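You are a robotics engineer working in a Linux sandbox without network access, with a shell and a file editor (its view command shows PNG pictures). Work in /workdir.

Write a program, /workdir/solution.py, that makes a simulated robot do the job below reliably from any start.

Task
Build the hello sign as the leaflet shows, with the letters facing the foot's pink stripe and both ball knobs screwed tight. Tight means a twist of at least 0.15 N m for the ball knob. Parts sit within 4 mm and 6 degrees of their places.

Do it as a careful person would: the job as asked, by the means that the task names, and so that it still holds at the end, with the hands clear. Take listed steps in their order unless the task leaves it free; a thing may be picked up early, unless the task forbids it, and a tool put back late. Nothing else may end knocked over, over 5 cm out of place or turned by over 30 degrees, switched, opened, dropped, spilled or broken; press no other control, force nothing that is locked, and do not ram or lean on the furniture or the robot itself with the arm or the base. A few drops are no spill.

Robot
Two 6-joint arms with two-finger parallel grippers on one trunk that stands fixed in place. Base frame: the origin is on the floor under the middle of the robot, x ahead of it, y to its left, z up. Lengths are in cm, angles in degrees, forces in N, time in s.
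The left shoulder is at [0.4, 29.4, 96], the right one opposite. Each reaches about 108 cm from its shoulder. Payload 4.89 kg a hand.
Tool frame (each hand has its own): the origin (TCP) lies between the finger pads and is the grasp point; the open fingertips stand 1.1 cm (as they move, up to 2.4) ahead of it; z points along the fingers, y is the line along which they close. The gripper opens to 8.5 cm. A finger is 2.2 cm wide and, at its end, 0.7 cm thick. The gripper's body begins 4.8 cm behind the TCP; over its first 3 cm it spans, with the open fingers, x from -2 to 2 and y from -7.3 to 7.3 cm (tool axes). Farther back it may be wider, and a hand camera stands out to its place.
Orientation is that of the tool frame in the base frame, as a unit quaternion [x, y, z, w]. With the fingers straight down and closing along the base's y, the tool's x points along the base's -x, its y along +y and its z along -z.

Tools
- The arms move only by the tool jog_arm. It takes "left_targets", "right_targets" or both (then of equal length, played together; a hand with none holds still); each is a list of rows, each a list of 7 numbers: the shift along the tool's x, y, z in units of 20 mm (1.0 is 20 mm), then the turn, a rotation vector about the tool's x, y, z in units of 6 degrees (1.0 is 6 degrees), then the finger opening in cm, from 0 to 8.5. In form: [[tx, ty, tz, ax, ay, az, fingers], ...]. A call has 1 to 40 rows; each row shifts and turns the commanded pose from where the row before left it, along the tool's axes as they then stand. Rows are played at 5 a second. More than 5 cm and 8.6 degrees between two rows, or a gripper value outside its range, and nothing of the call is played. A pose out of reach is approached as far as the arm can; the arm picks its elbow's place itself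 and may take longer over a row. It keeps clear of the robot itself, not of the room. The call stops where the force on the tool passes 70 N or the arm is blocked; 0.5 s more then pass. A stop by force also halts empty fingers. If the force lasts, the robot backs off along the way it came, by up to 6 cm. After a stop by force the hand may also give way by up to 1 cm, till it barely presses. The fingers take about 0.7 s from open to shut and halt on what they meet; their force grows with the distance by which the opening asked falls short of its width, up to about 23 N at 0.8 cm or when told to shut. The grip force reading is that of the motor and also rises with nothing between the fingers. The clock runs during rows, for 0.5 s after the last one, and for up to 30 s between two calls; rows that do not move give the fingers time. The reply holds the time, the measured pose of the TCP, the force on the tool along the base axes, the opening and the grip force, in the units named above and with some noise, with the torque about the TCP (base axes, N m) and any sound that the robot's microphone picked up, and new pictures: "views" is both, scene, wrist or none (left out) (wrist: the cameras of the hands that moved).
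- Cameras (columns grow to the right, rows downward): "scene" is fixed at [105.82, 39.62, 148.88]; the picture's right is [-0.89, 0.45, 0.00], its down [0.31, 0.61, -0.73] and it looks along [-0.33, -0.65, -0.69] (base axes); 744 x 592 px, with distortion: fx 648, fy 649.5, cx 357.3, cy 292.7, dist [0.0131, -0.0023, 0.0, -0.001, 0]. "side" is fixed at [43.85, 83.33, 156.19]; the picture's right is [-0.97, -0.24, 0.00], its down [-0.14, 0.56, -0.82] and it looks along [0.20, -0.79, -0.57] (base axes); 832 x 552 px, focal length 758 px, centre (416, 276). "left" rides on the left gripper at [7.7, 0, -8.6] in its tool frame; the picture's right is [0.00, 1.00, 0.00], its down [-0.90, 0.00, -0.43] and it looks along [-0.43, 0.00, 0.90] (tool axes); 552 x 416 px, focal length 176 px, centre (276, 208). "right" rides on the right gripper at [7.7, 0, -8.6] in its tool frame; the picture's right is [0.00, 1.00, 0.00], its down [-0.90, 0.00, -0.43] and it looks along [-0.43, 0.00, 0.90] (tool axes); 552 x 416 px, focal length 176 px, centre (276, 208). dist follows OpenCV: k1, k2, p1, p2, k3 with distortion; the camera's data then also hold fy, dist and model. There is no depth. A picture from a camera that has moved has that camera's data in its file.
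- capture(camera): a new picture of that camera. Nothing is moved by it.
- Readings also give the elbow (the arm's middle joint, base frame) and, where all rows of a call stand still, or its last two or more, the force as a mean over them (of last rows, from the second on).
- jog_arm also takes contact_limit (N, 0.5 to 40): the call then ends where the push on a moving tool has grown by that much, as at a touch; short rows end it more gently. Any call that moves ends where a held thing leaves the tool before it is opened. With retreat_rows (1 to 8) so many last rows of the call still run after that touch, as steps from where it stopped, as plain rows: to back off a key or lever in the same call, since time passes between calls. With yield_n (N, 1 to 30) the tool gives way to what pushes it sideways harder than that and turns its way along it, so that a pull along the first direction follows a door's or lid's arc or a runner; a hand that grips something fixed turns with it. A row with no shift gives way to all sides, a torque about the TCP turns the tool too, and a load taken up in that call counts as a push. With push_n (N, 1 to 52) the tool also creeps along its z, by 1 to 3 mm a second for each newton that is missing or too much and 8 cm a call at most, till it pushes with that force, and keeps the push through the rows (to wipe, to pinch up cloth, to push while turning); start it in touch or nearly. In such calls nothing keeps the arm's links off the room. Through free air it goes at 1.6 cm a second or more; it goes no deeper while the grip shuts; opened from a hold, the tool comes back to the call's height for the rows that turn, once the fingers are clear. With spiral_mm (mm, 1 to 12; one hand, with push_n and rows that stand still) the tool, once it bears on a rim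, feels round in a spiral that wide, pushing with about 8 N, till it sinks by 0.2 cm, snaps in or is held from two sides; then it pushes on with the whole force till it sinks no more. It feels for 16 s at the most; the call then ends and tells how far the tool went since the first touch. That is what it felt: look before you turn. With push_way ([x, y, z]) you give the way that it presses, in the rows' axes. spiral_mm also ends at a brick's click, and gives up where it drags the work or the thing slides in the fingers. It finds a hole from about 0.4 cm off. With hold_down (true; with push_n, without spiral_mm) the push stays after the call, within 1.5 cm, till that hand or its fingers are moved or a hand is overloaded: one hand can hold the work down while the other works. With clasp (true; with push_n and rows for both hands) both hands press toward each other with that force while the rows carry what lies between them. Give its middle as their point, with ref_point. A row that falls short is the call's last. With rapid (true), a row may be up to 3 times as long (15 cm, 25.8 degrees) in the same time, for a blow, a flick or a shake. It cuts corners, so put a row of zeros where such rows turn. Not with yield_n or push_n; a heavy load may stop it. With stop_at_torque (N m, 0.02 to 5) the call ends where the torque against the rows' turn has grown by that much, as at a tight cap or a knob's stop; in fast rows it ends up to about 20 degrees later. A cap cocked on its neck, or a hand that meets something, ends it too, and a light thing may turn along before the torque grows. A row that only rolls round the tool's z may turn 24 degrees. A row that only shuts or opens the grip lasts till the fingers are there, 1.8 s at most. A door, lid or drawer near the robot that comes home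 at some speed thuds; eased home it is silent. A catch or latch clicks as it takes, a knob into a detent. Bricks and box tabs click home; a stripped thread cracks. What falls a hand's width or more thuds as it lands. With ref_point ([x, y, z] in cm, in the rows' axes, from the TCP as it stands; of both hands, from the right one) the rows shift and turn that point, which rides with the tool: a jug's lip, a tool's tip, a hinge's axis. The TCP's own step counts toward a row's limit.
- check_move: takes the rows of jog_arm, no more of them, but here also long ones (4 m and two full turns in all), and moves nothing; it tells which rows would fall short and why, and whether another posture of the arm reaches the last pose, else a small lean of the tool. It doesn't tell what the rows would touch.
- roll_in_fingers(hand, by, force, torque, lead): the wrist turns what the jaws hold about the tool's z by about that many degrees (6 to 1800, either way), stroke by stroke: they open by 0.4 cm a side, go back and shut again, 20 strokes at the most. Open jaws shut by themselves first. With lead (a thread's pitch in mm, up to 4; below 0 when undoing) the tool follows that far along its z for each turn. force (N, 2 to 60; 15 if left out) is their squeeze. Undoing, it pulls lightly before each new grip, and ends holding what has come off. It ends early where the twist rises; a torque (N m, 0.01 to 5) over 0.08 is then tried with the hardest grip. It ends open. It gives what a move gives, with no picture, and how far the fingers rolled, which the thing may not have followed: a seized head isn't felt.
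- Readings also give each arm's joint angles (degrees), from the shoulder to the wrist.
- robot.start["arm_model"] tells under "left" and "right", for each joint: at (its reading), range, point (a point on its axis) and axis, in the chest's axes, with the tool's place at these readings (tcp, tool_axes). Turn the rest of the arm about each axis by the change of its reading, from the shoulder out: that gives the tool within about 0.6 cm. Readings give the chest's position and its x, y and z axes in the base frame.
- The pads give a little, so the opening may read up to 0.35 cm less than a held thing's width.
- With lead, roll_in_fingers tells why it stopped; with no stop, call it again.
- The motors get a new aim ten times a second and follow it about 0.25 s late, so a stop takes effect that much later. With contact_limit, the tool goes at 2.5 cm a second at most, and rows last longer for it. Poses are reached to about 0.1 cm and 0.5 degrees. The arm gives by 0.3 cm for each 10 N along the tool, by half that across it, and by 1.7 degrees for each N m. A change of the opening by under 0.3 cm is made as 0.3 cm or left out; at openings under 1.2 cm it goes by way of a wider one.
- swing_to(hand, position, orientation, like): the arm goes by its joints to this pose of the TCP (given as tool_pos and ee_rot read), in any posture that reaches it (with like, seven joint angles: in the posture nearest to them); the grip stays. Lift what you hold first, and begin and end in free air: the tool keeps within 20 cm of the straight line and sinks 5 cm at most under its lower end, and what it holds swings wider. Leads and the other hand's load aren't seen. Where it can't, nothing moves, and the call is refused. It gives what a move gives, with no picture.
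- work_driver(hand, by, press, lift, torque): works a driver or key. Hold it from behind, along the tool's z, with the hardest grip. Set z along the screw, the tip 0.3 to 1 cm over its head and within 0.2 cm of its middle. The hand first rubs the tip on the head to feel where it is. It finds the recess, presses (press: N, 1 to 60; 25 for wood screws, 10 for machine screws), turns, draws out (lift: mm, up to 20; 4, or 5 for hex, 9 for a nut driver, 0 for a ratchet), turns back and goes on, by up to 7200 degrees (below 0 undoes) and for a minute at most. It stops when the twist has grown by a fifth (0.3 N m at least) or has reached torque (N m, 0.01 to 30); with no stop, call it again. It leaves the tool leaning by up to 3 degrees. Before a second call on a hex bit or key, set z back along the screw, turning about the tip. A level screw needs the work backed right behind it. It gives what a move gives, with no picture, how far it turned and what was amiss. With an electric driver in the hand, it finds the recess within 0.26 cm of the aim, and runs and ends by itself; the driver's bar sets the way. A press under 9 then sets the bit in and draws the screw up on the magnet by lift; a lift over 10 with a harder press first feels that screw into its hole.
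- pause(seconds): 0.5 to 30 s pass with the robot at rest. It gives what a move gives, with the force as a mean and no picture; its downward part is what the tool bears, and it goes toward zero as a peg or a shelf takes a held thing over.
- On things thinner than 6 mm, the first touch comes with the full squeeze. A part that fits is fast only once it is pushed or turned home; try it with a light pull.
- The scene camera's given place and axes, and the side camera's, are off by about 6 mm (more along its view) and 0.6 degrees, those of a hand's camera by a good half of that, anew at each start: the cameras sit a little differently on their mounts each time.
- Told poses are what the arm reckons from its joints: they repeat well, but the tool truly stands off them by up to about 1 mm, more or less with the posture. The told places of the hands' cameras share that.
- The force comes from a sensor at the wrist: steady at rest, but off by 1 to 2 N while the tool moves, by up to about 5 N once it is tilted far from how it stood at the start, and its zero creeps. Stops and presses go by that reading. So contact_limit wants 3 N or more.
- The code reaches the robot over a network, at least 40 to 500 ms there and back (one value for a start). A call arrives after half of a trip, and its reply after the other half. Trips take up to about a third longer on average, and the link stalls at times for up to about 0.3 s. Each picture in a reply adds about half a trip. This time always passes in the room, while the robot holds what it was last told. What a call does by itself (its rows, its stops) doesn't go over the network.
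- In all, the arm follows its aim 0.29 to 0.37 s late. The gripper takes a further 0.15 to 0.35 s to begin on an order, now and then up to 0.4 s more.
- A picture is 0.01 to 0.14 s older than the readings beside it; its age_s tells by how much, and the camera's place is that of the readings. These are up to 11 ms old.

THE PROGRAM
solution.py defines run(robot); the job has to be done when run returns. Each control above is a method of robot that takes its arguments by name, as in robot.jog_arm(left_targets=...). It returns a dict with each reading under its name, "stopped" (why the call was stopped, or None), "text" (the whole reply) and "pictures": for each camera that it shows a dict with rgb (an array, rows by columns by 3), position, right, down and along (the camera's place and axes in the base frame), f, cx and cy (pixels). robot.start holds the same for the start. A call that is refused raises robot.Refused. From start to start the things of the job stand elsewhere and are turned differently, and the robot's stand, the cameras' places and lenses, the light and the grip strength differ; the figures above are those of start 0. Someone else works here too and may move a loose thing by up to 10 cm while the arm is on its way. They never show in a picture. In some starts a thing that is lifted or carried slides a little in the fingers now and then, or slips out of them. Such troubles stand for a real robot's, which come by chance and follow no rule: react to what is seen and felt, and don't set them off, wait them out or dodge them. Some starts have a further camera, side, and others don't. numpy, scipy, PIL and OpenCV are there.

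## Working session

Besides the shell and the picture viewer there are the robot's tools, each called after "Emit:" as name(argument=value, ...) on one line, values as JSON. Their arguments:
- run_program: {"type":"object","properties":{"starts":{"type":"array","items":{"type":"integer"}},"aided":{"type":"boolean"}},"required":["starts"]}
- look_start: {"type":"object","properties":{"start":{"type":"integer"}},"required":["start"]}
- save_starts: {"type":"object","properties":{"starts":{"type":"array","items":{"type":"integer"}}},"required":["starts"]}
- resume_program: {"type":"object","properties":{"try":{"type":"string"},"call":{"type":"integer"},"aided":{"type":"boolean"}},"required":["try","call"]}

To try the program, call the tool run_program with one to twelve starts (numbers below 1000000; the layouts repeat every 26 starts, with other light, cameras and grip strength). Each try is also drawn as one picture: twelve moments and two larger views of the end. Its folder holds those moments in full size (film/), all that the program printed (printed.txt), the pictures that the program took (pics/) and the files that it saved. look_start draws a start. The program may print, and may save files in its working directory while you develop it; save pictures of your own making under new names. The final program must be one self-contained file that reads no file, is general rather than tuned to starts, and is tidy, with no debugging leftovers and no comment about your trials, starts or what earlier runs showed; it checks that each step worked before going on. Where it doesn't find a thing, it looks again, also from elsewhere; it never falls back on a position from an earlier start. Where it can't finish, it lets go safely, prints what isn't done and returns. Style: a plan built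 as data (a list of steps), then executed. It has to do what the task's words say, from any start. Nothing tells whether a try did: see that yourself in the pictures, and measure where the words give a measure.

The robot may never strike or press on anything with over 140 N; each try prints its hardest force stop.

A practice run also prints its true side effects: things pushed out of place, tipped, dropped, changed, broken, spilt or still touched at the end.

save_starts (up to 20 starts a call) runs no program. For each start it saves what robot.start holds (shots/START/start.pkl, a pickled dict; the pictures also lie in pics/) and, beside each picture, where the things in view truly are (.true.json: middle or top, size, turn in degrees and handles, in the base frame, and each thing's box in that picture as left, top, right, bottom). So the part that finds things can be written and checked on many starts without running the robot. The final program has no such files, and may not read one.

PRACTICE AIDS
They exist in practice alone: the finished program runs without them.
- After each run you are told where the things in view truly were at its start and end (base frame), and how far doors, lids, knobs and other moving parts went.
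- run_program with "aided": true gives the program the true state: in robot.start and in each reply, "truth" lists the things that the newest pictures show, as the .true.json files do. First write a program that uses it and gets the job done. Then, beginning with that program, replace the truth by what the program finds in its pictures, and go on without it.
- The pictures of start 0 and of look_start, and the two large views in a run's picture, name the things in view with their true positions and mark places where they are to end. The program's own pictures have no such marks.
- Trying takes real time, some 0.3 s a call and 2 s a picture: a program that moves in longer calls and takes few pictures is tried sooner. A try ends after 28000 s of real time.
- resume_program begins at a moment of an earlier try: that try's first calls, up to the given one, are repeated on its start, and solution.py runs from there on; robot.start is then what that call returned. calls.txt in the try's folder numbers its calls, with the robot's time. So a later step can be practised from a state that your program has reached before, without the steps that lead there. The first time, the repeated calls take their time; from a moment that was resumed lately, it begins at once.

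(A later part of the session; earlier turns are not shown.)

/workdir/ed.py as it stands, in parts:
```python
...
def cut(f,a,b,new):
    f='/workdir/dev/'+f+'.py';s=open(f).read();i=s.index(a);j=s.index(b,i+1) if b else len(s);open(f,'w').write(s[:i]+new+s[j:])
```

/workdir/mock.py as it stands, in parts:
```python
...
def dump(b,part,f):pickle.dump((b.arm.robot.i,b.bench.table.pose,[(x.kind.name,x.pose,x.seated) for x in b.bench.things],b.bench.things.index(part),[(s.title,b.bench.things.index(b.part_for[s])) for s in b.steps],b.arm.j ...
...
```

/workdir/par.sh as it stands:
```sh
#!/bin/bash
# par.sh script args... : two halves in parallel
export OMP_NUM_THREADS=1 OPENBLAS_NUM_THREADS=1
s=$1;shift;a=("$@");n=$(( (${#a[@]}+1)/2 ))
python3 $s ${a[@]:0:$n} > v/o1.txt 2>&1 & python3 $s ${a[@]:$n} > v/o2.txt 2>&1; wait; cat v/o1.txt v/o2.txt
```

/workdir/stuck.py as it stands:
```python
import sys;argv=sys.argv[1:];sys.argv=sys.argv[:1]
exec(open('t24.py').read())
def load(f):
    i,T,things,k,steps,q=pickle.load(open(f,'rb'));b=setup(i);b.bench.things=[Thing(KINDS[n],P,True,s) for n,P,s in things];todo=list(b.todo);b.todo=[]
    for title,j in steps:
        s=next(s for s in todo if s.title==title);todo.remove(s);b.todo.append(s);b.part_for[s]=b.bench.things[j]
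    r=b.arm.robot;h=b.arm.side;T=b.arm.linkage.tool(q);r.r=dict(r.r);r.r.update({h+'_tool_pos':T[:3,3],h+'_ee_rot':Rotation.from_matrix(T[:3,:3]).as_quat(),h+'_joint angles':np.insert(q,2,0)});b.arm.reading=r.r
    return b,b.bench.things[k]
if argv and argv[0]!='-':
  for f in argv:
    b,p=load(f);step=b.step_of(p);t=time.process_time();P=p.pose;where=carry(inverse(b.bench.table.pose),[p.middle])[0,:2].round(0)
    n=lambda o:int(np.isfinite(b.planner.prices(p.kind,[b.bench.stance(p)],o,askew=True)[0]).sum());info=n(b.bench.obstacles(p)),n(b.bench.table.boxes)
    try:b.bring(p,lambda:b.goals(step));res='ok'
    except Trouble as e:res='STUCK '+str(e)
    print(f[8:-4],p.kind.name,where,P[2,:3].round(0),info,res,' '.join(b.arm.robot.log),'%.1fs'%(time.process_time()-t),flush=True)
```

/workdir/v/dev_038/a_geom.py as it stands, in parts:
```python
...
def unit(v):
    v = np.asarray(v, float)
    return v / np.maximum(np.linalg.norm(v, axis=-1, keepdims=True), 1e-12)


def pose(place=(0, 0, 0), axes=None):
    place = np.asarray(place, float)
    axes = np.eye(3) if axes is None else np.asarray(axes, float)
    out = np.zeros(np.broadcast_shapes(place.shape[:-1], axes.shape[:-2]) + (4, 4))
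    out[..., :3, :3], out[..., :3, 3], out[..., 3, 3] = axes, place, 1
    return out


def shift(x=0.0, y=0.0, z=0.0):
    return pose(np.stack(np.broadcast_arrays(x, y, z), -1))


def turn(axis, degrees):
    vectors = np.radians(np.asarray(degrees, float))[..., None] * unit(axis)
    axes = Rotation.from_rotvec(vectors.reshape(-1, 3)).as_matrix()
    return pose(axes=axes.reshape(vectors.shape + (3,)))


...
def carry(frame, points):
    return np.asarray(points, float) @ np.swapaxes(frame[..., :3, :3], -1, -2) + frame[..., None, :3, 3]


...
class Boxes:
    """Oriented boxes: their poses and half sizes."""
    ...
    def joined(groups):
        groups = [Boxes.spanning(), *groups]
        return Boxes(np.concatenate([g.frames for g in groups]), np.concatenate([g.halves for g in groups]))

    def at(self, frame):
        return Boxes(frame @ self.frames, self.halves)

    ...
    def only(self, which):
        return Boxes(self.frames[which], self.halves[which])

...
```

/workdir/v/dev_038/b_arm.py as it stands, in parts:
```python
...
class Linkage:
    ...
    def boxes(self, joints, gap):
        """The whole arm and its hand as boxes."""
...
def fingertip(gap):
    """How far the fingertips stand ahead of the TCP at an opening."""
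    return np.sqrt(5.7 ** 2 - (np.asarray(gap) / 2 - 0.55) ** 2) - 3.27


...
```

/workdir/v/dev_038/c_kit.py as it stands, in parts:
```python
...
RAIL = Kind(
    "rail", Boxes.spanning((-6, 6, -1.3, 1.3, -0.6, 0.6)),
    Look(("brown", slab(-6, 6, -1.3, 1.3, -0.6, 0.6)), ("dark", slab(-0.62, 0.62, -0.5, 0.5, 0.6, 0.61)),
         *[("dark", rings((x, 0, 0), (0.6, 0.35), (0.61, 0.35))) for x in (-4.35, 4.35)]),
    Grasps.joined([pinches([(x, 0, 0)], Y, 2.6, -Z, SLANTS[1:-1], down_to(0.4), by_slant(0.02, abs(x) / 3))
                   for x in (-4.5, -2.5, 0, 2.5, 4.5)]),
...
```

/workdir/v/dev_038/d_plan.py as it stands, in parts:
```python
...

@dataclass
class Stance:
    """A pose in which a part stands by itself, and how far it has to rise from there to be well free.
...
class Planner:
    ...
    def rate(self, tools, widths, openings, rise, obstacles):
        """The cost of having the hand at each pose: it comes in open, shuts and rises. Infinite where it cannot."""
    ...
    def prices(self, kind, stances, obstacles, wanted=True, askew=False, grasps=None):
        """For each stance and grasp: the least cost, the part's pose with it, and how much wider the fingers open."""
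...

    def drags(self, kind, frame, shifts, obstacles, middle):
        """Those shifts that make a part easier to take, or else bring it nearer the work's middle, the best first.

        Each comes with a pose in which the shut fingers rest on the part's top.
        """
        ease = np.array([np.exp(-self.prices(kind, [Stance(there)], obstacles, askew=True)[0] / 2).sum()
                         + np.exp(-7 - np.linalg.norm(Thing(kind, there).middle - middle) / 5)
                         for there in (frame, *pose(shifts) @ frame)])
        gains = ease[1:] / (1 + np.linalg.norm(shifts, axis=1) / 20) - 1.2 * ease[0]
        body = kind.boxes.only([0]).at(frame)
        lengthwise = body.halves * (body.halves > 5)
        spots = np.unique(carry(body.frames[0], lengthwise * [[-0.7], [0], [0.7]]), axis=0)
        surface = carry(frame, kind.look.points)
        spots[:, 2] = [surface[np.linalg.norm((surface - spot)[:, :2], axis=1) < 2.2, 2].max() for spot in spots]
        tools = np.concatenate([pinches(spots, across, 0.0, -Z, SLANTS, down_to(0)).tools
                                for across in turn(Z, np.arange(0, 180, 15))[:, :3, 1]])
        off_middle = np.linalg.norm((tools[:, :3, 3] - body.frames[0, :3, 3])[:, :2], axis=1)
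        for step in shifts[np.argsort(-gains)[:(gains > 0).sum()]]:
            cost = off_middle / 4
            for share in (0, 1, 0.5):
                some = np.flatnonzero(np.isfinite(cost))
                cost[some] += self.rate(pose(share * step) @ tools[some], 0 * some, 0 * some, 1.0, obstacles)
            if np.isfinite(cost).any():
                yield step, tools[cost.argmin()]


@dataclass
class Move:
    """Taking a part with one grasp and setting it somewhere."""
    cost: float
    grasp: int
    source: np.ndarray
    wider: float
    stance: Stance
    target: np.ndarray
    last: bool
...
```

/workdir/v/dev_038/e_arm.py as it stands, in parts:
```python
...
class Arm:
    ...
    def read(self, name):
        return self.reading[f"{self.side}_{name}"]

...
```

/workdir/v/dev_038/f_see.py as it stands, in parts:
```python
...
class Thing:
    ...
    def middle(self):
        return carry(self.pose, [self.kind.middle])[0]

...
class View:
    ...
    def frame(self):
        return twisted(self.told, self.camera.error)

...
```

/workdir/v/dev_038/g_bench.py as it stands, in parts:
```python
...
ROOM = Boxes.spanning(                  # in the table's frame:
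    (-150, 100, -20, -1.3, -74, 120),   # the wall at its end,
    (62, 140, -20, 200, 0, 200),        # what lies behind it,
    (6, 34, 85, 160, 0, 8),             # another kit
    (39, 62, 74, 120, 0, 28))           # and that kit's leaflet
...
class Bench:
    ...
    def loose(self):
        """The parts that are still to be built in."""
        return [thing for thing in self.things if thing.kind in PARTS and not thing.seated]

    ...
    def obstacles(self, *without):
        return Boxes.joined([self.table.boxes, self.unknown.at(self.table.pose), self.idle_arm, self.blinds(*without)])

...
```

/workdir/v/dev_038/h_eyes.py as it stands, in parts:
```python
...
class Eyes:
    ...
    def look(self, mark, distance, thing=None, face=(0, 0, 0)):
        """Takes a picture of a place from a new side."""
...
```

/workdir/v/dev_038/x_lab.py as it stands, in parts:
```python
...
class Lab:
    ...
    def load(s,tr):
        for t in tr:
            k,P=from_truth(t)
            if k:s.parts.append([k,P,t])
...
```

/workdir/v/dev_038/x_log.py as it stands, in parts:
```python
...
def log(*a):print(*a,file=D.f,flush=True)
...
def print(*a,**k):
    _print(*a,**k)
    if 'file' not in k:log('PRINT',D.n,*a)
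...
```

View /workdir/runs/038_start10/film.png

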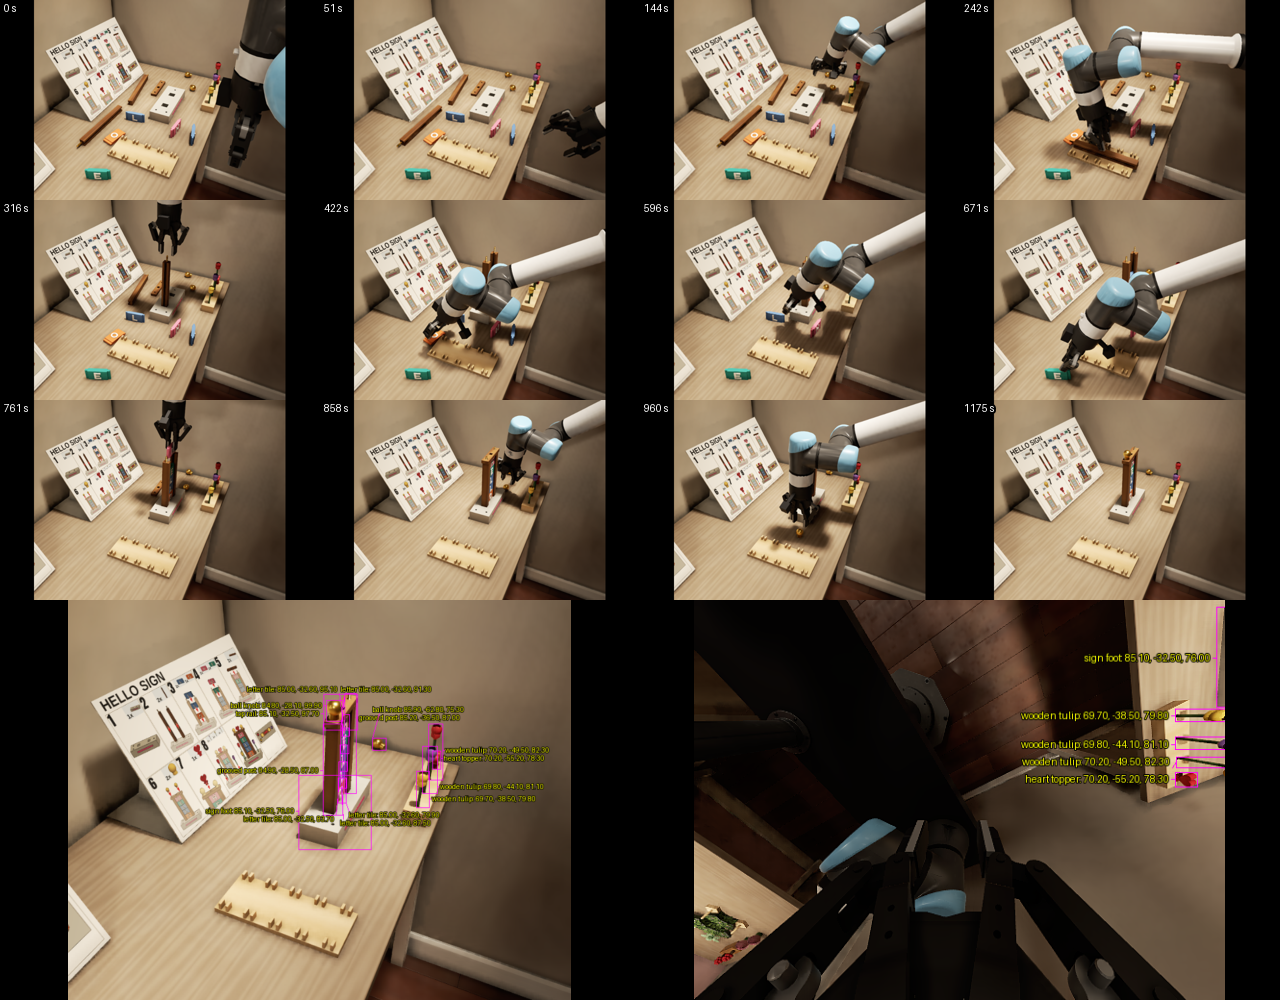

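```bash
cd /workdir && grep -n "knob" runs/038_start10/log.txt | grep "FIND" | cut -c1-160; grep TABLE runs/038_start10/log.txt; cat t53.py; sed -n 1,200p mock.py
```

```text
51:FIND 33 knob 12 lead 3 like 92 0.86 [ 80.01 -50.    75.35] err [-0.12 -0.07 -0.02] yaw 174 tilt 75/75
52:FIND 33 knob 12 lead 11 like 95 0.96 [ 85.82 -59.97  75.35] err [-0.03 -0.07 -0.02] yaw 0 tilt 75/75
71:FIND 46 knob 17 lead 3 like 138 0.83 [ 80.07 -50.05  75.35] err [-0.06 -0.12 -0.02] yaw 175 tilt 75/75
75:FIND 49 knob 18 lead 6 like 156 0.90 [ 79.77 -49.42  75.9 ] err [-0.09  0.09  0.45] yaw 87 tilt 58/75
80:FIND 53 knob 19 lead 18 like 194 0.92 [ 79.87 -49.38  75.9 ] err [-0.01  0.12  0.45] yaw 82 tilt 58/75
85:FIND 57 knob 20 lead 32 like 267 0.98 [ 85.79 -60.    75.35] err [-0.05 -0.1  -0.02] yaw -0 tilt 75/75
269:FIND 204 knob 3 lead 6 like 50 0.95 [ 82.71 -48.54  75.41] err [-0.04  0.02 -0.02] yaw -5 tilt 62/75
274:FIND 208 knob 4 lead 12 like 84 0.92 [ 82.72 -48.5   75.41] err [-0.06  0.03  0.11] yaw -11 tilt 91/75
280:FIND 213 knob 5 lead 19 like 128 0.94 [ 82.71 -48.48  75.41] err [-0.08  0.04  0.11] yaw -15 tilt 91/75
502:FIND 381 knob 3 lead 2 like 49 0.89 [ 85.79 -62.26  75.9 ] err [-0.33  0.67  0.71] yaw 137 tilt 114/75
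507:FIND 385 knob 4 lead 18 like 80 0.97 [ 86.14 -62.9   75.35] err [-0.02 -0.05 -0.02] yaw -102 tilt 75/75
563:FIND 429 knob 2 lead 11 like 66 0.98 [ 81.04 -15.36  75.35] err [-0.13 -0.   -0.02] yaw -106 tilt 75/75
567:FIND 432 knob 3 lead 18 like 104 0.99 [ 81.07 -15.36  75.35] err [-0.11 -0.01 -0.02] yaw -107 tilt 75/75
587:FIND 449 knob 2 lead 8 like 56 0.94 [ 81.47 -15.45  75.9 ] err [-0.03 -0.05  0.02] yaw 122 tilt 0/0
591:FIND 452 knob 3 lead 9 like 91 0.93 [ 81.46 -15.46  75.9 ] err [-0.04 -0.06  0.02] yaw 121 tilt 0/0
595:FIND 455 knob 4 lead 11 like 125 0.91 [ 81.44 -15.44  75.9 ] err [-0.06 -0.04  0.02] yaw 123 tilt 0/0
599:FIND 458 knob 5 lead 11 like 162 0.88 [ 81.43 -15.44  75.9 ] err [-0.07 -0.04  0.02] yaw 120 tilt 0/0
TABLE [ 65.44 -63.38  74.  ] 0.02472593433104718 [array([ 0.53, -0.13, -0.68,  0.01,  0.14,  0.05]), array([ 0.61,  0.19,  0.48,  0.11,  0.33, -0.42])]
import sys;files=sys.argv[1:];sys.argv=[sys.argv[0],'-']
exec(open('stuck.py').read());exec(open('t23.py').read().split("exec(open('mock.py').read())")[1].split("if len(sys")[0])
ims=[]
for f in files:
    b,p=load(f);ob=b.bench.obstacles(p);R=b.bench.table.pose[:3,:3];print(f);why(b,p)
    sh_=b.bench.free_shifts(p);pts=carry(p.pose,p.kind.look.points);spot=np.r_[p.middle[:2],pts[:,2].max()]
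    tools=np.concatenate([pinches([spot],a,0.,-Z,SLANTS,down_to(0)).tools for a in turn(Z,np.arange(0,180,15))[:,:3,1]]);z=np.zeros(len(tools))
    print('   shifts',len(sh_),'touches',{n:int(np.isfinite(b.planner.rate(tools,z,z,1.,o)).sum()) for n,o in (('all',ob),('fixed',b.bench.obstacles(p,*b.bench.loose())),('room',Boxes.joined([b.bench.table.boxes,ROOM.at(b.bench.table.pose)])),('table',b.bench.table.boxes))},'drags',[(s@R).round() for s,t in itertools.islice(b.planner.drags(p.kind,p.pose,sh_,ob,b.bench.place(20,40)),3)])
    im=plan_img(b.arm.robot.i,b.bench.things);q=carry(inverse(b.bench.table.pose),[p.middle])[0];cv2.circle(im,(int((90-q[1])*4),int((64-q[0])*4)),22,(255,0,0),1);cv2.putText(im,f[2:-4],(2,30),0,.5,(0,0,0),1);ims.append(im)
sh.save('plans',sh.grid(ims,4))
exec(open('lib.py').read())
import types,traceback,os
W=pickle.load(open('v/worlds.pkl','rb'))
KINDS={k.name:k for k in (*PARTS,FOOT,BLOCK,HOLDER,LEAFLET)}
VERB=int(os.environ.get('V',0))
class Refused(Exception):pass
class Fake:
    Refused=Refused
    def __init__(s,i):
        s.start=pickle.load(open(f'/workdir/shots/{i}/start.pkl','rb'));s.r=dict(s.start);s.calls=s.rows=s.pics=0;s.b=None;s.log=[]
        s.L={h:Linkage(h,s.start) for h in('left','right')}
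    def jog_arm(s,views=None,**kw):
        h='left' if 'left_targets' in kw else 'right';rows=kw[h+'_targets'];s.calls+=1;s.rows+=len(rows)
        T=pose(s.r[h+'_tool_pos'],Rotation.from_quat(s.r[h+'_ee_rot']).as_matrix());q0=np.delete(s.r[h+'_joint angles'],2)
        assert 1<=len(rows)<=40
        for r in rows:
            assert np.linalg.norm(r[:3])*2<=5 and np.linalg.norm(r[3:6])*6<=8.6,r
            T=twisted(T,np.r_[2*np.array(r[:3]),np.radians(6*np.array(r[3:6]))]);q,ok=s.L[h].solve(T)
            if np.abs(q-q0).max()>40:print('JUMP',q0,q)
            if not ok and (np.maximum(JOINT_LOW-q,q-JOINT_HIGH).max()>2):print('OUT',q)
            q0=q
        g=rows[-1][6]
        if g==0:g=s.b.mover.width or 0
        s.r['stopped']=None
        s.r=dict(s.r);s.r.update({h+'_tool_pos':T[:3,3],h+'_ee_rot':Rotation.from_matrix(T[:3,:3]).as_quat(),h+'_joint angles':np.insert(q,2,0),h+'_finger_gap':g,'stopped':None})
        return s.r
    def pause(s,**kw):return s.r
    def roll_in_fingers(s,**kw):
        s.r=dict(s.r,stopped='the twist at the wrist rose to the torque asked for');return s.r
def capture(e,name=None):
    e.arm.robot.pics+=1;v=types.SimpleNamespace(frame=e.arm.tool@CAMERA_IN_TOOL if name is None else pose((105,39,148)));e.views.append(v);return v
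Eyes.capture=capture
Eyes.refit=lambda *a,**k:True
Eyes.glance=lambda e:[e.capture(),e.capture("scene")]
def spot(e,t):t.sure=True;return True
Eyes.spot=spot
def survey(e):
    for p in SURVEY:e.look(e.bench.place(*p),FAR)
    e.bench.things=[Thing(KINDS[n],P,True) for n,P in W[e.arm.robot.i][1]];e.bench.unknown=NOTHING;e.arm.robot.world=e.bench
Eyes.survey=survey
_pick=Builder.pick_up
def pick(b,e):
    t=time.process_time();m=_pick(b,e);part,then=e.part,e.then
    g=part.kind.grasps;sl=lambda P:round(np.degrees(np.arccos(min(1,-(P@g.tools[m.grasp])[2,2]))))
    n=part.kind.name.replace('letter ','').replace(' tulip','')
    b.arm.robot.log.append(n+('' if m.last else '~' if then is None else '^'))
    if VERB:print(f'  {part.kind.name:14} last {m.last} aside {then is not None} cost {m.cost:.1f} w {g.widths[m.grasp]} slants {sl(m.source)} {sl(m.target)} wider {m.wider} to',(inverse(b.bench.table.pose)@m.target)[:3,3],f'{time.process_time()-t:.1f}s')
    return m
Builder.pick_up=pick
_drag=Mover.drag
def drag(m,tool,step):
    m.arm.robot.log.append('DRAG');_drag(m,tool,step)
    if VERB:print('  drag',inverse(m.bench.table.pose)[:3,:3]@step,'slant %.0f'%np.degrees(np.arccos(min(1,-tool[2,2]))))
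Mover.drag=drag
_init=Builder.__init__
def init(b,robot,plan):robot.b=b;_init(b,robot,plan)
Builder.do=lambda b,step:getattr(b,step.action)(step)
def dump(b,part,f):pickle.dump((b.arm.robot.i,b.bench.table.pose,[(x.kind.name,x.pose,x.seated) for x in b.bench.things],b.bench.things.index(part),[(s.title,b.bench.things.index(b.part_for[s])) for s in b.steps],b.arm.joints),open(f,'wb'))
def give_up(b):traceback.print_exc(0);dump(b,b.part_for[b.steps[0]],f'v/fail_{b.arm.robot.i}.pkl')
Builder.give_up=give_up
Builder.__init__=init
if __name__=='__main__':
  for i in map(int,sys.argv[1:]):
    r=Fake(i);r.i=i;find_table=lambda v:Thing(TABLE,W[i][0]);t=time.process_time();err=''
    try:run(r)
    except BaseException as e:err=repr(e)+(traceback.format_exc() if not isinstance(e,(Trouble,SystemExit)) else '')
    print(i,f'{time.process_time()-t:.0f}s calls {r.calls} rows {r.rows} pics {r.pics}',' '.join(r.log),err,flush=True)
```

```bash
cd /workdir && cat > t54.py <<'E'
import pickle,sys,glob,numpy as np
def caps(d):
    f=open(d+'/caps.pkl','rb')
    while 1:
        try:yield pickle.load(f)
        except EOFError:return
for d in sys.argv[1:]:
    print(d);last=[];carr=[int(l.split()[1]) for l in open(d+'/log.txt') if l.startswith('CARRY') and ' knob ' in l]
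    for c in caps(d):
        if carr and c['n']>carr[0]:break
        for t in c['truth']:
            if t['name']=='ball knob':
                p=np.array(t['centre'])
                if all(np.linalg.norm(p-q)>.25 for q in last):print('  ',c['n'],p.round(1),t['yaw'],t['tilt'],c['who'][:40]);last.append(p)
E
python3 t54.py runs/038_start10 runs/038_start21 runs/038_start24 runs/038_start7 runs/036_start4; grep -n "STEP" runs/038_start10/log.txt | cut -c1-80
```

```text
runs/038_start10
   3 [ 85.6 -60.   75.3] -157.0 75 look<survey
   3 [ 80.  -49.7  75.3] -55.0 75 look<survey
   171 [ 85.9 -62.8  75.3] -88.0 75 sight<enter<put
   171 [ 82.8 -48.8  75.3] 15.0 75 sight<enter<put
runs/038_start21
   3 [93.2 21.6 75.3] 53.0 75 look<survey
   3 [91.2 30.5 75.3] -100.0 75 look<survey
   301 [93.8 29.1 75.3] -30.0 75 sight<enter<put
   425 [92.1 28.6 75.2] -10.0 76 look<look_at<examine
runs/038_start24
   4 [ 84.5 -54.9  75.3] 156.0 75 look<survey
   4 [ 85.7 -39.   75.3] 14.0 75 look<survey
   418 [ 87.3 -41.5  75.3] -57.0 75 sight<enter<put
runs/038_start7
   3 [ 85.5 -61.8  75.3] 30.0 75 look<survey
   3 [ 92.8 -57.4  75.3] 176.0 75 look<survey
   138 [ 91.7 -60.2  75.3] -114.0 75 sight<enter<put
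runs/036_start4
   4 [ 91.6 -49.7  75.3] -106.0 75 look<survey
   4 [ 84.  -31.4  75.3] -149.0 75 look<survey
   93 [ 84.6 -34.3  75.3] -79.0 75 sight<enter<put
1:STEP 0 find the parts t 0 cpu 1
87:STEP 57 have the foot within reach t 179.2 cpu 60
89:STEP 57 lay out the parts that the sign would cut off t 179.2 cpu 60
91:STEP 57 plug in the left post t 179.2 cpu 66
193:STEP 142 plug in the right post t 342.8 cpu 72
240:STEP 180 slide in the letter O t 410.6 cpu 75
329:STEP 251 slide in the letter L t 546.2 cpu 83
361:STEP 274 slide in the letter L t 588.1 cpu 84
409:STEP 311 slide in the letter E t 663.3 cpu 86
457:STEP 348 slide in the letter H t 737.0 cpu 88
489:STEP 371 put on the top rail t 782.9 cpu 89
537:STEP 406 screw on the left knob t 842.3 cpu 92
631:STEP 481 screw on the right knob t 1153.2 cpu 104
```

```bash
cd /workdir && cat stuck.py t24.py | cut -c1-420; ls runs/038_start10/*.pkl
```

```text
import sys;argv=sys.argv[1:];sys.argv=sys.argv[:1]
exec(open('t24.py').read())
def load(f):
    i,T,things,k,steps,q=pickle.load(open(f,'rb'));b=setup(i);b.bench.things=[Thing(KINDS[n],P,True,s) for n,P,s in things];todo=list(b.todo);b.todo=[]
    for title,j in steps:
        s=next(s for s in todo if s.title==title);todo.remove(s);b.todo.append(s);b.part_for[s]=b.bench.things[j]
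    r=b.arm.robot;h=b.arm.side;T=b.arm.linkage.tool(q);r.r=dict(r.r);r.r.update({h+'_tool_pos':T[:3,3],h+'_ee_rot':Rotation.from_matrix(T[:3,:3]).as_quat(),h+'_joint angles':np.insert(q,2,0)});b.arm.reading=r.r
    return b,b.bench.things[k]
if argv and argv[0]!='-':
  for f in argv:
    b,p=load(f);step=b.step_of(p);t=time.process_time();P=p.pose;where=carry(inverse(b.bench.table.pose),[p.middle])[0,:2].round(0)
    n=lambda o:int(np.isfinite(b.planner.prices(p.kind,[b.bench.stance(p)],o,askew=True)[0]).sum());info=n(b.bench.obstacles(p)),n(b.bench.table.boxes)
    try:b.bring(p,lambda:b.goals(step));res='ok'
    except Trouble as e:res='STUCK '+str(e)
    print(f[8:-4],p.kind.name,where,P[2,:3].round(0),info,res,' '.join(b.arm.robot.log),'%.1fs'%(time.process_time()-t),flush=True)
__name__='x'
exec(open('mock.py').read())
def setup(i):
    global find_table
    r=Fake(i);r.i=i;find_table=lambda v:Thing(TABLE,W[i][0])
    b=Builder(r,make_plan());b.bench.things=[Thing(KINDS[n],P,True) for n,P in W[i][1]];b.bench.unknown=NOTHING;return b
def why(b,p,st=None,askew=True):
    st=st or b.bench.stance(p);B=b.bench;n=lambda o:int(np.isfinite(b.planner.prices(p.kind,[st],o,askew=askew)[0]).sum())
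    far=Boxes.spanning((900,901,0,1,0,1));tb=B.table.boxes;room=Boxes.joined([tb,ROOM.at(B.table.pose)])
    fixed=Boxes.joined([room,*[t.boxes for t in B.things if t.kind not in PARTS and t is not p]])
    print('  ',p.kind.name,(inverse(B.table.pose)@st.pose)[:3,3],'free',n(far),'table',n(tb),'room',n(room),'fixed',n(fixed),'all',n(B.obstacles(p)),'| each',{t.kind.name:n(Boxes.joined([room,t.boxes])) for t in B.things if t is not p and n(Boxes.joined([room,t.boxes]))<n(room)*.7})
if sys.argv[1:]:
  for a in sys.argv[1:]:
    i,k=a.split(':');b=setup(int(i));print(i)
    for p in b.bench.things:
        if k in p.kind.name:why(b,p)
runs/038_start10/caps.pkl
runs/038_start10/start.pkl
runs/038_start10/state142.pkl
runs/038_start10/state180.pkl
runs/038_start10/state251.pkl
runs/038_start10/state274.pkl
runs/038_start10/state311.pkl
runs/038_start10/state348.pkl
runs/038_start10/state371.pkl
runs/038_start10/state406.pkl
runs/038_start10/state481.pkl
runs/038_start10/state57.pkl
```

```bash
cd /workdir && cat > st2f.py <<'E'
# st2f.py RUN_START CALL -> v/fail_<RUN_START>.pkl (for t53.py / stuck.py)
import sys,pickle,glob,numpy as np
r,s=sys.argv[1].split('_');d=f'runs/{int(r):03d}_start{s}';S=pickle.load(open(f'{d}/state{sys.argv[2]}.pkl','rb'))
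steps=[(t,j) for t,j in S['todo'] if j is not None]
pickle.dump((int(s)%26,S['table'],[(n,P,se) for n,P,su,se in S['things']],steps[0][1],steps,np.array([10,-20,110,80,90,0.])),open(f'v/fail_{r}_{s}.pkl','wb'))
E
python3 st2f.py 38_10 481 && python3 t53.py v/fail_38_10.pkl
```

```text
v/fail_38_10.pkl
   knob [20.64  0.5   1.35] free 68 table 65 room 2 fixed 2 all 0 | each {'red tulip': 0, 'purple tulip': 0, 'letter H': 0, 'post': 0, 'rail': 0}
   shifts 36 touches {'all': 0, 'fixed': 0, 'room': 3, 'table': 139} drags []
```

View /workdir/v/plans.png

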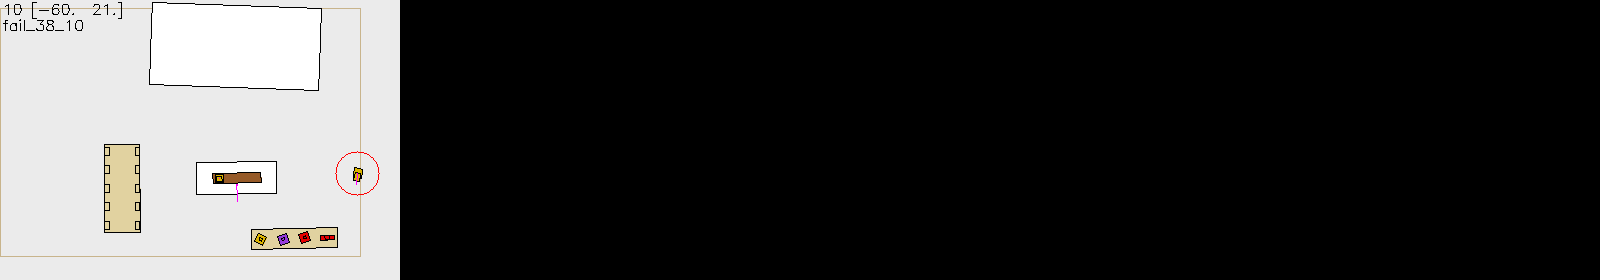

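```bash
cd /workdir && cat > t55.py <<'E'
import sys;files=sys.argv[1:];sys.argv=[sys.argv[0],'-']
exec(open('stuck.py').read())
for f in files:
    b,p=load(f);R=Rotation.random(40000,random_state=1).as_matrix();R=R[R[:,2,2]<-.1]
    spot=np.r_[p.middle[:2],carry(p.pose,p.kind.look.points)[:,2].max()]
    T=pose(spot,R)@shift(z=-fingertip(0));z=np.zeros(len(T))
    for n,o in (('all',b.bench.obstacles(p)),('noloose',b.bench.obstacles(p,*b.bench.loose())),('room',Boxes.joined([b.bench.table.boxes,ROOM.at(b.bench.table.pose)]))):
        c=b.planner.rate(T,z,z,1.,o);ok=np.isfinite(c);w=T[ok][:,:3,2]
        print(f,n,ok.sum(),'of',len(T),*(['slant',np.percentile(np.degrees(np.arccos(-w[:,2])),[0,50,100]),'az',np.percentile(np.degrees(np.arctan2(w[:,1],w[:,0])),[0,50,100]),'ytilt',np.percentile(T[ok][:,2,1],[0,50,100])] if ok.any() else []))
print([(j['range'],j['axis']) for j in b.arm.robot.start['arm_model']['right']['joints']] if 'joints' in b.arm.robot.start['arm_model']['right'] else b.arm.robot.start['arm_model']['right'])
E
python3 t55.py v/fail_38_10.pkl; ls v/stuck_*.pkl | wc -l
```

```text
v/fail_38_10.pkl all 26 of 17727 slant [36.02 37.67 44.5 ] az [-119.77  -95.35  -79.05] ytilt [-0.62  0.25  0.61]
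v/fail_38_10.pkl noloose 229 of 17727 slant [36.02 49.31 58.03] az [-119.77  -64.62  -46.21] ytilt [-0.83  0.1   0.82]
v/fail_38_10.pkl room 548 of 17727 slant [36.02 47.45 62.79] az [-120.16  -77.47  -43.72] ytilt [-0.87  0.15  0.86]
{'at': [-15.07, -1.5, 0.0, 100.75, 99.25, 90.0, -15.07], 'range': [[-170.0, 170.0], [-95.0, 112.0], [0.0, 0.0], [2.0, 164.0], [-66.0, 273.0], [-170.0, 170.0], [-175.0, 175.0]], 'point': [[6.0, -42.0, 0.0], [9.59, -28.67, 0.0], [9.59, -28.67, 0.0], [5.11, -41.03, 42.49], [42.47, -51.09, 36.18], [45.77, -38.83, 36.18], [55.42, -41.43, 26.18]], 'axis': [[0.0, 0.0, 1.0], [0.26, 0.9656, 0.0], [0.0, 0.0, 0.0], [0.26, 0.9656, 0.0], [-0.26, -0.9656, 0.0], [-0.9656, 0.26, 0.0], [0.0, 0.0, -1.0]], 'slides': [False, False, False, False, False, False, False], 'tcp': [55.42, -41.43, 11.98], 'tool_axes': [[-1.0, 0.0, 0.0], [0.0, 1.0, 0.0], [0.0, 0.0, -1.0]]}
267
```

```bash
cd /workdir && cat drops.py | cut -c1-330; (time ./par.sh stuck.py v/stuck_*.pkl | grep -c ok) 2>&1 | tail -4; grep -h STUCK v/o1.txt v/o2.txt | cut -c1-150
```

```text
import sys;argv=sys.argv[1:];sys.argv=sys.argv[:1]
__name__='x';exec(open('mock.py').read())
rng=np.random.default_rng(int(os.environ.get('S',0)));TR=[];K=int(os.environ.get('K',2));OUT=[]
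_jog=Arm.jog
def jog(a,poses,**k):TR.extend(poses);return _jog(a,poses,**k)
Arm.jog=jog
def drop(b,part,P):
    k=part.kind;mid=Thing(k,P).middle;h=mid[2]-74
    for n in range(50):
        lie=k.lies[rng.integers(len(k.lies))] if k not in (HEART,*TULIPS) else k.lies[1]
        if k in TILES:lie=k.lies[int(rng.random()<.85)]
        if k is KNOB:lie=k.lies[0]
        if k is RAIL:lie=k.lies[int(rng.random()<.15)]
        if k is POST or (k in TILES and lie[2,2]<.5):lie=lie@k.twins[rng.integers(len(k.twins))]
        if k in TILES and lie[2,2]<.5 and lie[2,1]>.5:lie=shift(z=.2)@lie
        m=Thing(k,lie).middle;s=(1.5+.2*h)*(1.5 if k is KNOB else 1)*(1+n/20)
        Q=pose([*(mid[:2]+rng.normal(0,s,2)),74])@turn(Z,rng.uniform(0,360))@shift(-m[0],-m[1])@lie
        bx=k.boxes.at(Q);t=carry(inverse(b.bench.table.pose),[Thing(k,Q).middle])[0]
        if clearance(bx.frames[None],bx.halves,b.bench.blinds(part),1)[0]>0:return Q,t
    return None,None
_carry=Builder.carry
def wcarry(b,part,move,source):
    TR.clear();_carry(b,part,move,source)
    if part.kind is FOOT:return
    rows=TR[7:37];P0=part.pose;step=b.step_of(part);keep=b.mover.part;b.mover.part=None
    for _ in range(K):
        Q,t=drop(b,part,rows[rng.integers(len(rows))]@b.mover.hold)
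        if Q is None:continue
        part.pose=Q;goals=b.goals(step)
        if t[0]<0:res='OFF'
        else:res='ok' if b.moves(Errand(part,lambda:goals)) else 'STUCK'
        OUT.append(res)
        if res=='STUCK':
            print('  ',b.arm.robot.i,part.kind.name,t.round(0),'up',Q[2,:3].round(0),flush=True)
            pickle.dump((b.arm.robot.i,b.bench.table.pose,[(x.kind.name,x.pose,x.seated) for x in b.bench.things],b.bench.things.index(part),[(s.title,b.bench.things.index(b.part_for[s])) for s in b.steps],b.arm.joints),open(f'v/stuck_{b.arm.robot.i}_{len(OUT)}.pkl','wb'))
    part.pose=P0;b.mover.part=keep
Builder.carry=wcarry
for i in map(int,argv):
    r=Fake(i);r.i=i;find_table=lambda v:Thing(TABLE,W[i][0]);t=time.process_time();OUT.clear()
    try:run(r)
    except Exception:traceback.print_exc()
    print(i,f'{time.process_time()-t:.0f}s',dict(collections.Counter(OUT)),flush=True)
Still running in the background as job /tmp/bash_jobs.1000/1915278a6a88 (pid 8740).
```

```bash
cd /workdir && for d in runs/03[2-8]_*; do [ -f $d/log.txt ] && awk -v d=$d '/^CARRY/{c=$3" "$4; n++} /^PRINT/ && /left the/{print d, "carry#"n, c}' $d/log.txt; done; for d in runs/03[2-8]_*; do [ -f $d/log.txt ] && echo $d $(grep -c ^CARRY $d/log.txt); done | tr '\n' ';'; grep -l "left the tool" runs/0[012]*/printed.txt runs/0[012]*/calls.txt 2>/dev/null | head
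```

```text
runs/033_start0 carry#9 letter E
runs/033_start0 carry#11 letter H
runs/033_start0 carry#12 letter H
runs/033_start3 carry#14 knob last
runs/036_start18 carry#4 post last
runs/036_start4 carry#15 knob table
runs/037_start25 carry#4 post last
runs/038_start21 carry#1 post last
runs/032_start3 6;runs/033_start0 12;runs/033_start3 23;runs/035_start3 3;runs/036_start18 5;runs/036_start4 26;runs/036_start5 0;runs/037_start25 14;runs/038_start10 18;runs/038_start21 21;runs/038_start24 22;runs/038_start7 22;runs/012_start0/printed.txt
runs/013_start0/printed.txt
runs/015_start0/printed.txt
runs/016_start0/printed.txt
runs/023_start0/printed.txt
```

```bash
tail -40 /tmp/bash_jobs.1000/1915278a6a88/stdout | grep -v "^ \|^[a-z_]" ; grep -h "^real" /tmp/bash_jobs.1000/1915278a6a88/stdout; cd /workdir; cat v/o1.txt v/o2.txt | wc -l; mkdir -p v/hard; for f in $(grep -h STUCK v/o1.txt v/o2.txt | cut -d' ' -f1); do cp v/stuck_$f.pkl v/hard/; done; ls v/hard | wc -l
```

```text
Builder.carry=wcarry

0_23 rail [27. 37.] [0. 1. 0.] (0, 0) STUCK the hand cannot get at the rail DRAG 2.4s
13_30 knob [51. 32.] [1. 0. 0.] (0, 10) STUCK the hand cannot get at the knob  1.0s
14_27 letter L [22. 51.] [ 0.  1. -0.] (0, 19) STUCK the hand cannot get at the letter L  1.0s
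14_3 letter H [35. 68.] [-0.  1.  0.] (0, 0) STUCK the hand cannot get at the letter H  0.6s
15_28 knob [45. 55.] [1. 0. 0.] (0, 32) STUCK the hand cannot get at the knob  1.5s
16_25 letter H [27. 48.] [ 0. -1.  0.] (0, 25) STUCK the hand cannot get at the letter H  0.9s
16_28 letter H [30. 50.] [ 0. -1.  0.] (0, 24) STUCK the hand cannot get at the letter H  1.3s
16_44 heart [5. 6.] [0. 1. 0.] (0, 24) STUCK the hand cannot get at the heart  0.2s
17_3 post [52. 47.] [ 1.  0. -0.] (0, 0) STUCK the hand cannot get at the post  1.3s
1_23 rail [25. 14.] [0. 1. 0.] (0, 0) STUCK the hand cannot get at the rail DRAG 2.0s
1_24 rail [22. 19.] [0. 1. 0.] (0, 0) STUCK the hand cannot get at the rail DRAG DRAG 3.4s
1_41 red tulip [30. 53.] [-1.  0.  0.] (0, 15) STUCK the hand cannot get at the red tulip DRAG 3.3s
1_42 red tulip [28. 47.] [-1.  0.  0.] (0, 15) STUCK the hand cannot get at the red tulip  1.1s
22_22 rail [35. 43.] [0. 1. 0.] (0, 0) STUCK the hand cannot get at the rail DRAG 2.5s
2_22 rail [20. 66.] [0. 1. 0.] (0, 0) STUCK the hand cannot get at the rail  0.7s
3_39 purple tulip [ 4. 23.] [-1.  0.  0.] (0, 25) STUCK the hand cannot get at the purple tulip  0.3s
4_24 rail [39. 33.] [0. 1. 0.] (0, 0) STUCK the hand cannot get at the rail DRAG DRAG 3.0s
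4_39 yellow tulip [30. 39.] [-1.  0.  0.] (0, 13) STUCK the hand cannot get at the yellow tulip DRAG 2.7s
6_24 rail [23. 16.] [0. 1. 0.] (0, 0) STUCK the hand cannot get at the rail DRAG 2.4s
6_25 rail [33. 19.] [0. 1. 0.] (0, 0) STUCK the hand cannot get at the rail DRAG DRAG 3.7s
6_26 rail [36. 18.] [0. 1. 0.] (0, 0) STUCK the hand cannot get at the rail DRAG DRAG 3.6s
6_4 post [53. 43.] [ 0. -1.  0.] (0, 0) STUCK the hand cannot get at the post  1.0s
7_31 heart [30. 40.] [0. 1. 0.] (0, 17) STUCK the hand cannot get at the heart  0.6s
9_45 purple tulip [ 4. 24.] [-1.  0.  0.] (0, 25) STUCK the hand cannot get at the purple tulip  0.3s
real	12m9.176s
267
24
```

```bash
cd /workdir && cp v/fail_38_10.pkl v/hard/stuck_38_10.pkl && python3 - <<'E'
from ed import *
cut('dev/d_plan.py','    def drags(self','@dataclass\nclass Move:','''    def drags(self, kind, frame, shifts, obstacles, middle):
        """Shifts of a part, first those that make it easier to take, then those that bring it nearer the work's middle.

        Each comes with a pose in which the shut fingers rest on the part's top.
        """
        body = kind.boxes.only([0]).at(frame)
        lengthwise = body.halves * (body.halves > 5)
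        spots = np.unique(carry(body.frames[0], lengthwise * [[-0.7], [0], [0.7]]), axis=0)
        surface = carry(frame, kind.look.points)
        spots[:, 2] = [surface[np.linalg.norm((surface - spot)[:, :2], axis=1) < 2.2, 2].max() for spot in spots]
        tools = touches(spots)
        costs = np.linalg.norm((tools[:, :3, 3] - body.frames[0, :3, 3])[:, :2], axis=1) / 4
        costs += self.rate(tools, 0 * costs, 0 * costs, 1.0, obstacles)
        best = np.argsort(costs)[:min(np.isfinite(costs).sum(), 400)]
        if not len(best):
            return
        ease = np.array([np.exp(-self.prices(kind, [Stance(there)], obstacles, askew=True)[0] / 2).sum()
                         + np.exp(-7 - np.linalg.norm(Thing(kind, there).middle - middle) / 5)
                         for there in (frame, *pose(shifts) @ frame)])
        for step in shifts[np.argsort((ease[0] - ease[1:]) / (20 + np.linalg.norm(shifts, axis=1)))]:
            cost = costs[best] + sum(self.rate(pose(share * step) @ tools[best], 0 * best, 0 * best, 1.0, obstacles)
                                     for share in (0.5, 1))
            if np.isfinite(cost).any():
                yield step, tools[best[cost.argmin()]]


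def touches(spots):
    """Poses in which the lowest edge of the shut fingertips rests on one of some spots."""
    turns = (turn(Z, np.arange(0, 360, 7.5))[:, None, None] @ turn(Y, np.arange(180, 105, -5))[:, None]
             @ turn(Z, [0, 90, 180, 270])).reshape(-1, 4, 4)
    edges = np.sign(turns[:, 2, :3].round(6)) * (-1.1, -0.7, -fingertip(0))
    return (pose(spots)[:, None] @ turns @ pose(-edges)).reshape(-1, 4, 4)


''')
E
cat ed.py; sed -i 's/print(f\[8:-4\]/print(f.split("stuck_")[-1][:-4]/' stuck.py; head -5 lib.py | cut -c1-300; time ./par.sh stuck.py v/hard/*.pkl | cut -c1-170
```

```text
def sub(f,a,b,c=1):
    f='/workdir/dev/'+f+'.py';s=open(f).read();assert a in s,(f,a);assert c==0 or s.count(a)==1,('many',f,a);open(f,'w').write(s.replace(a,b))
def cut(f,a,b,new):
    f='/workdir/dev/'+f+'.py';s=open(f).read();i=s.index(a);j=s.index(b,i+1) if b else len(s);open(f,'w').write(s[:i]+new+s[j:])
import sh,glob,sys,json,pickle,time
for f in ('a_geom','b_arm','c_kit','d_plan','e_arm','f_see','g_bench','h_eyes','i_build'): exec(compile(open(f'/workdir/dev/{f}.py').read(),f,'exec'))
np.set_printoptions(precision=2,suppress=True,linewidth=190)
def draw(view,things,blinds,f=2,box=None):
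    im=sh.up(np.uint8(255*(view.rgb/255)**.7),f).copy()
0_23 rail [27. 37.] [0. 1. 0.] (0, 0) STUCK the hand cannot get at the rail DRAG 2.7s
13_30 knob [51. 32.] [1. 0. 0.] (0, 10) STUCK the hand cannot get at the knob  0.9s
14_27 letter L [22. 51.] [ 0.  1. -0.] (0, 19) STUCK the hand cannot get at the letter L  1.3s
14_3 letter H [35. 68.] [-0.  1.  0.] (0, 0) STUCK the hand cannot get at the letter H  0.8s
15_28 knob [45. 55.] [1. 0. 0.] (0, 32) STUCK the hand cannot get at the knob  1.7s
16_25 letter H [27. 48.] [ 0. -1.  0.] (0, 25) STUCK the hand cannot get at the letter H  1.0s
16_28 letter H [30. 50.] [ 0. -1.  0.] (0, 24) STUCK the hand cannot get at the letter H  1.4s
16_44 heart [5. 6.] [0. 1. 0.] (0, 24) STUCK the hand cannot get at the heart  0.3s
17_3 post [52. 47.] [ 1.  0. -0.] (0, 0) STUCK the hand cannot get at the post  1.2s
1_23 rail [25. 14.] [0. 1. 0.] (0, 0) STUCK the hand cannot get at the rail DRAG 2.2s
1_24 rail [22. 19.] [0. 1. 0.] (0, 0) STUCK the hand cannot get at the rail DRAG DRAG 3.4s
1_41 red tulip [30. 53.] [-1.  0.  0.] (0, 15) STUCK the hand cannot get at the red tulip DRAG 3.3s
1_42 red tulip [28. 47.] [-1.  0.  0.] (0, 15) STUCK the hand cannot get at the red tulip  1.2s
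22_22 rail [35. 43.] [0. 1. 0.] (0, 0) STUCK the hand cannot get at the rail DRAG 3.1s
2_22 rail [20. 66.] [0. 1. 0.] (0, 0) STUCK the hand cannot get at the rail  0.8s
38_10 knob [21.  1.] [ 1. -0.  0.] (0, 65) STUCK the hand cannot get at the knob  2.5s
3_39 purple tulip [ 4. 23.] [-1.  0.  0.] (0, 25) STUCK the hand cannot get at the purple tulip  0.4s
4_24 rail [39. 33.] [0. 1. 0.] (0, 0) STUCK the hand cannot get at the rail DRAG DRAG 3.7s
4_39 yellow tulip [30. 39.] [-1.  0.  0.] (0, 13) STUCK the hand cannot get at the yellow tulip DRAG 3.3s
6_24 rail [23. 16.] [0. 1. 0.] (0, 0) STUCK the hand cannot get at the rail DRAG 2.7s
6_25 rail [33. 19.] [0. 1. 0.] (0, 0) STUCK the hand cannot get at the rail DRAG DRAG 4.0s
6_26 rail [36. 18.] [0. 1. 0.] (0, 0) STUCK the hand cannot get at the rail DRAG DRAG 4.1s
6_4 post [53. 43.] [ 0. -1.  0.] (0, 0) STUCK the hand cannot get at the post  1.2s
7_31 heart [30. 40.] [0. 1. 0.] (0, 17) STUCK the hand cannot get at the heart  0.6s
9_45 purple tulip [ 4. 24.] [-1.  0.  0.] (0, 25) STUCK the hand cannot get at the purple tulip  0.4sTraceback (most recent call last):
  File "<stdin>", line 2, in <module>
  File "/workdir/ed.py", line 4, in cut
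    f='/workdir/dev/'+f+'.py';s=open(f).read();i=s.index(a);j=s.index(b,i+1) if b else len(s);open(f,'w').write(s[:i]+new+s[j:])
                                ~~~~^^^
FileNotFoundError: [Errno 2] No such file or directory: '/workdir/dev/dev/d_plan.py.py'

real	0m29.007s
user	0m48.856s
sys	0m0.905s
```

```bash
cd /workdir && python3 - <<'E'
from ed import *
cut('d_plan','    def drags(self','@dataclass\nclass Move:','''    def drags(self, kind, frame, shifts, obstacles, middle):
        """Those shifts that make a part easier to take, or else bring it nearer the work's middle, the best first.

        Each comes with a pose in which the shut fingers rest on the part's top.
        """
        body = kind.boxes.only([0]).at(frame)
        lengthwise = body.halves * (body.halves > 5)
        spots = np.unique(carry(body.frames[0], lengthwise * [[-0.7], [0], [0.7]]), axis=0)
        surface = carry(frame, kind.look.points)
        spots[:, 2] = [surface[np.linalg.norm((surface - spot)[:, :2], axis=1) < 2.2, 2].max() for spot in spots]
        tools = touches(spots)
        costs = np.linalg.norm((tools[:, :3, 3] - body.frames[0, :3, 3])[:, :2], axis=1) / 4
        costs += self.rate(tools, 0 * costs, 0 * costs, 1.0, obstacles)
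        best = np.argsort(costs)[:min(np.isfinite(costs).sum(), 400)]
        if not len(best):
            return
        ease = np.array([np.exp(-self.prices(kind, [Stance(there)], obstacles, askew=True)[0] / 2).sum()
                         + np.exp(-7 - np.linalg.norm(Thing(kind, there).middle - middle) / 5)
                         for there in (frame, *pose(shifts) @ frame)])
        topples = (kind is RAIL) * (np.abs(unit(shifts) @ frame[:3, 2]) > 0.9)
        gains = (ease[1:] + topples) / (1 + np.linalg.norm(shifts, axis=1) / 20) - 1.2 * ease[0]
        for step in shifts[np.argsort(-gains)[:(gains > 0).sum()]]:
            cost = costs[best] + sum(self.rate(pose(share * step) @ tools[best], 0 * best, 0 * best, 1.0, obstacles)
                                     for share in (0.5, 1))
            if np.isfinite(cost).any():
                yield step, tools[best[cost.argmin()]]


def touches(spots):
    """Poses in which the lowest edge of the shut fingertips rests on one of some spots."""
    turns = (turn(Z, np.arange(0, 360, 7.5))[:, None, None] @ turn(Y, np.arange(180, 105, -5))[:, None]
             @ turn(Z, [0, 90, 180, 270])).reshape(-1, 4, 4)
    edges = np.sign(turns[:, 2, :3].round(6)) * (-1.1, -0.7, -fingertip(0))
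    return (pose(spots)[:, None] @ turns @ pose(-edges)).reshape(-1, 4, 4)


''')
E
mkdir -p v/hard2; mv v/hard/stuck_{0_23,1_23,1_24,22_22,4_24,6_24,6_25,6_26}.pkl v/hard2/;  time ./par.sh stuck.py v/hard/*.pkl | cut -c1-170
```

```text
13_30 knob [51. 32.] [1. 0. 0.] (0, 10) STUCK the hand cannot get at the knob  0.2s
14_27 letter L [22. 51.] [ 0.  1. -0.] (0, 19) ok DRAG H^ L~ L~ L 16.3s
14_3 letter H [35. 68.] [-0.  1.  0.] (0, 0) STUCK the hand cannot get at the letter H  0.4s
15_28 knob [45. 55.] [1. 0. 0.] (0, 32) STUCK the hand cannot get at the knob  0.2s
16_25 letter H [27. 48.] [ 0. -1.  0.] (0, 25) STUCK the hand cannot get at the letter H  1.3s
16_28 letter H [30. 50.] [ 0. -1.  0.] (0, 24) ok DRAG H~ H~ H 4.7s
16_44 heart [5. 6.] [0. 1. 0.] (0, 24) STUCK the hand cannot get at the heart  0.4s
17_3 post [52. 47.] [ 1.  0. -0.] (0, 0) STUCK the hand cannot get at the post  0.9s
1_41 red tulip [30. 53.] [-1.  0.  0.] (0, 15) STUCK the hand cannot get at the red tulip DRAG DRAG 5.3s
1_42 red tulip [28. 47.] [-1.  0.  0.] (0, 15) STUCK the hand cannot get at the red tulip DRAG 3.3s
2_22 rail [20. 66.] [0. 1. 0.] (0, 0) STUCK the rail cannot be taken DRAG DRAG DRAG DRAG DRAG DRAG DRAG DRAG DRAG DRAG 31.6s
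38_10 knob [21.  1.] [ 1. -0.  0.] (0, 65) STUCK the hand cannot get at the knob  0.4s
3_39 purple tulip [ 4. 23.] [-1.  0.  0.] (0, 25) STUCK the hand cannot get at the purple tulip  0.7s
4_39 yellow tulip [30. 39.] [-1.  0.  0.] (0, 13) ok DRAG yellow 1.5s
6_4 post [53. 43.] [ 0. -1.  0.] (0, 0) STUCK the hand cannot get at the post  1.0s
7_31 heart [30. 40.] [0. 1. 0.] (0, 17) STUCK the hand cannot get at the heart  0.7s
9_45 purple tulip [ 4. 24.] [-1.  0.  0.] (0, 25) STUCK the hand cannot get at the purple tulip  0.7s
real	0m41.058s
user	1m9.415s
sys	0m1.457s
```

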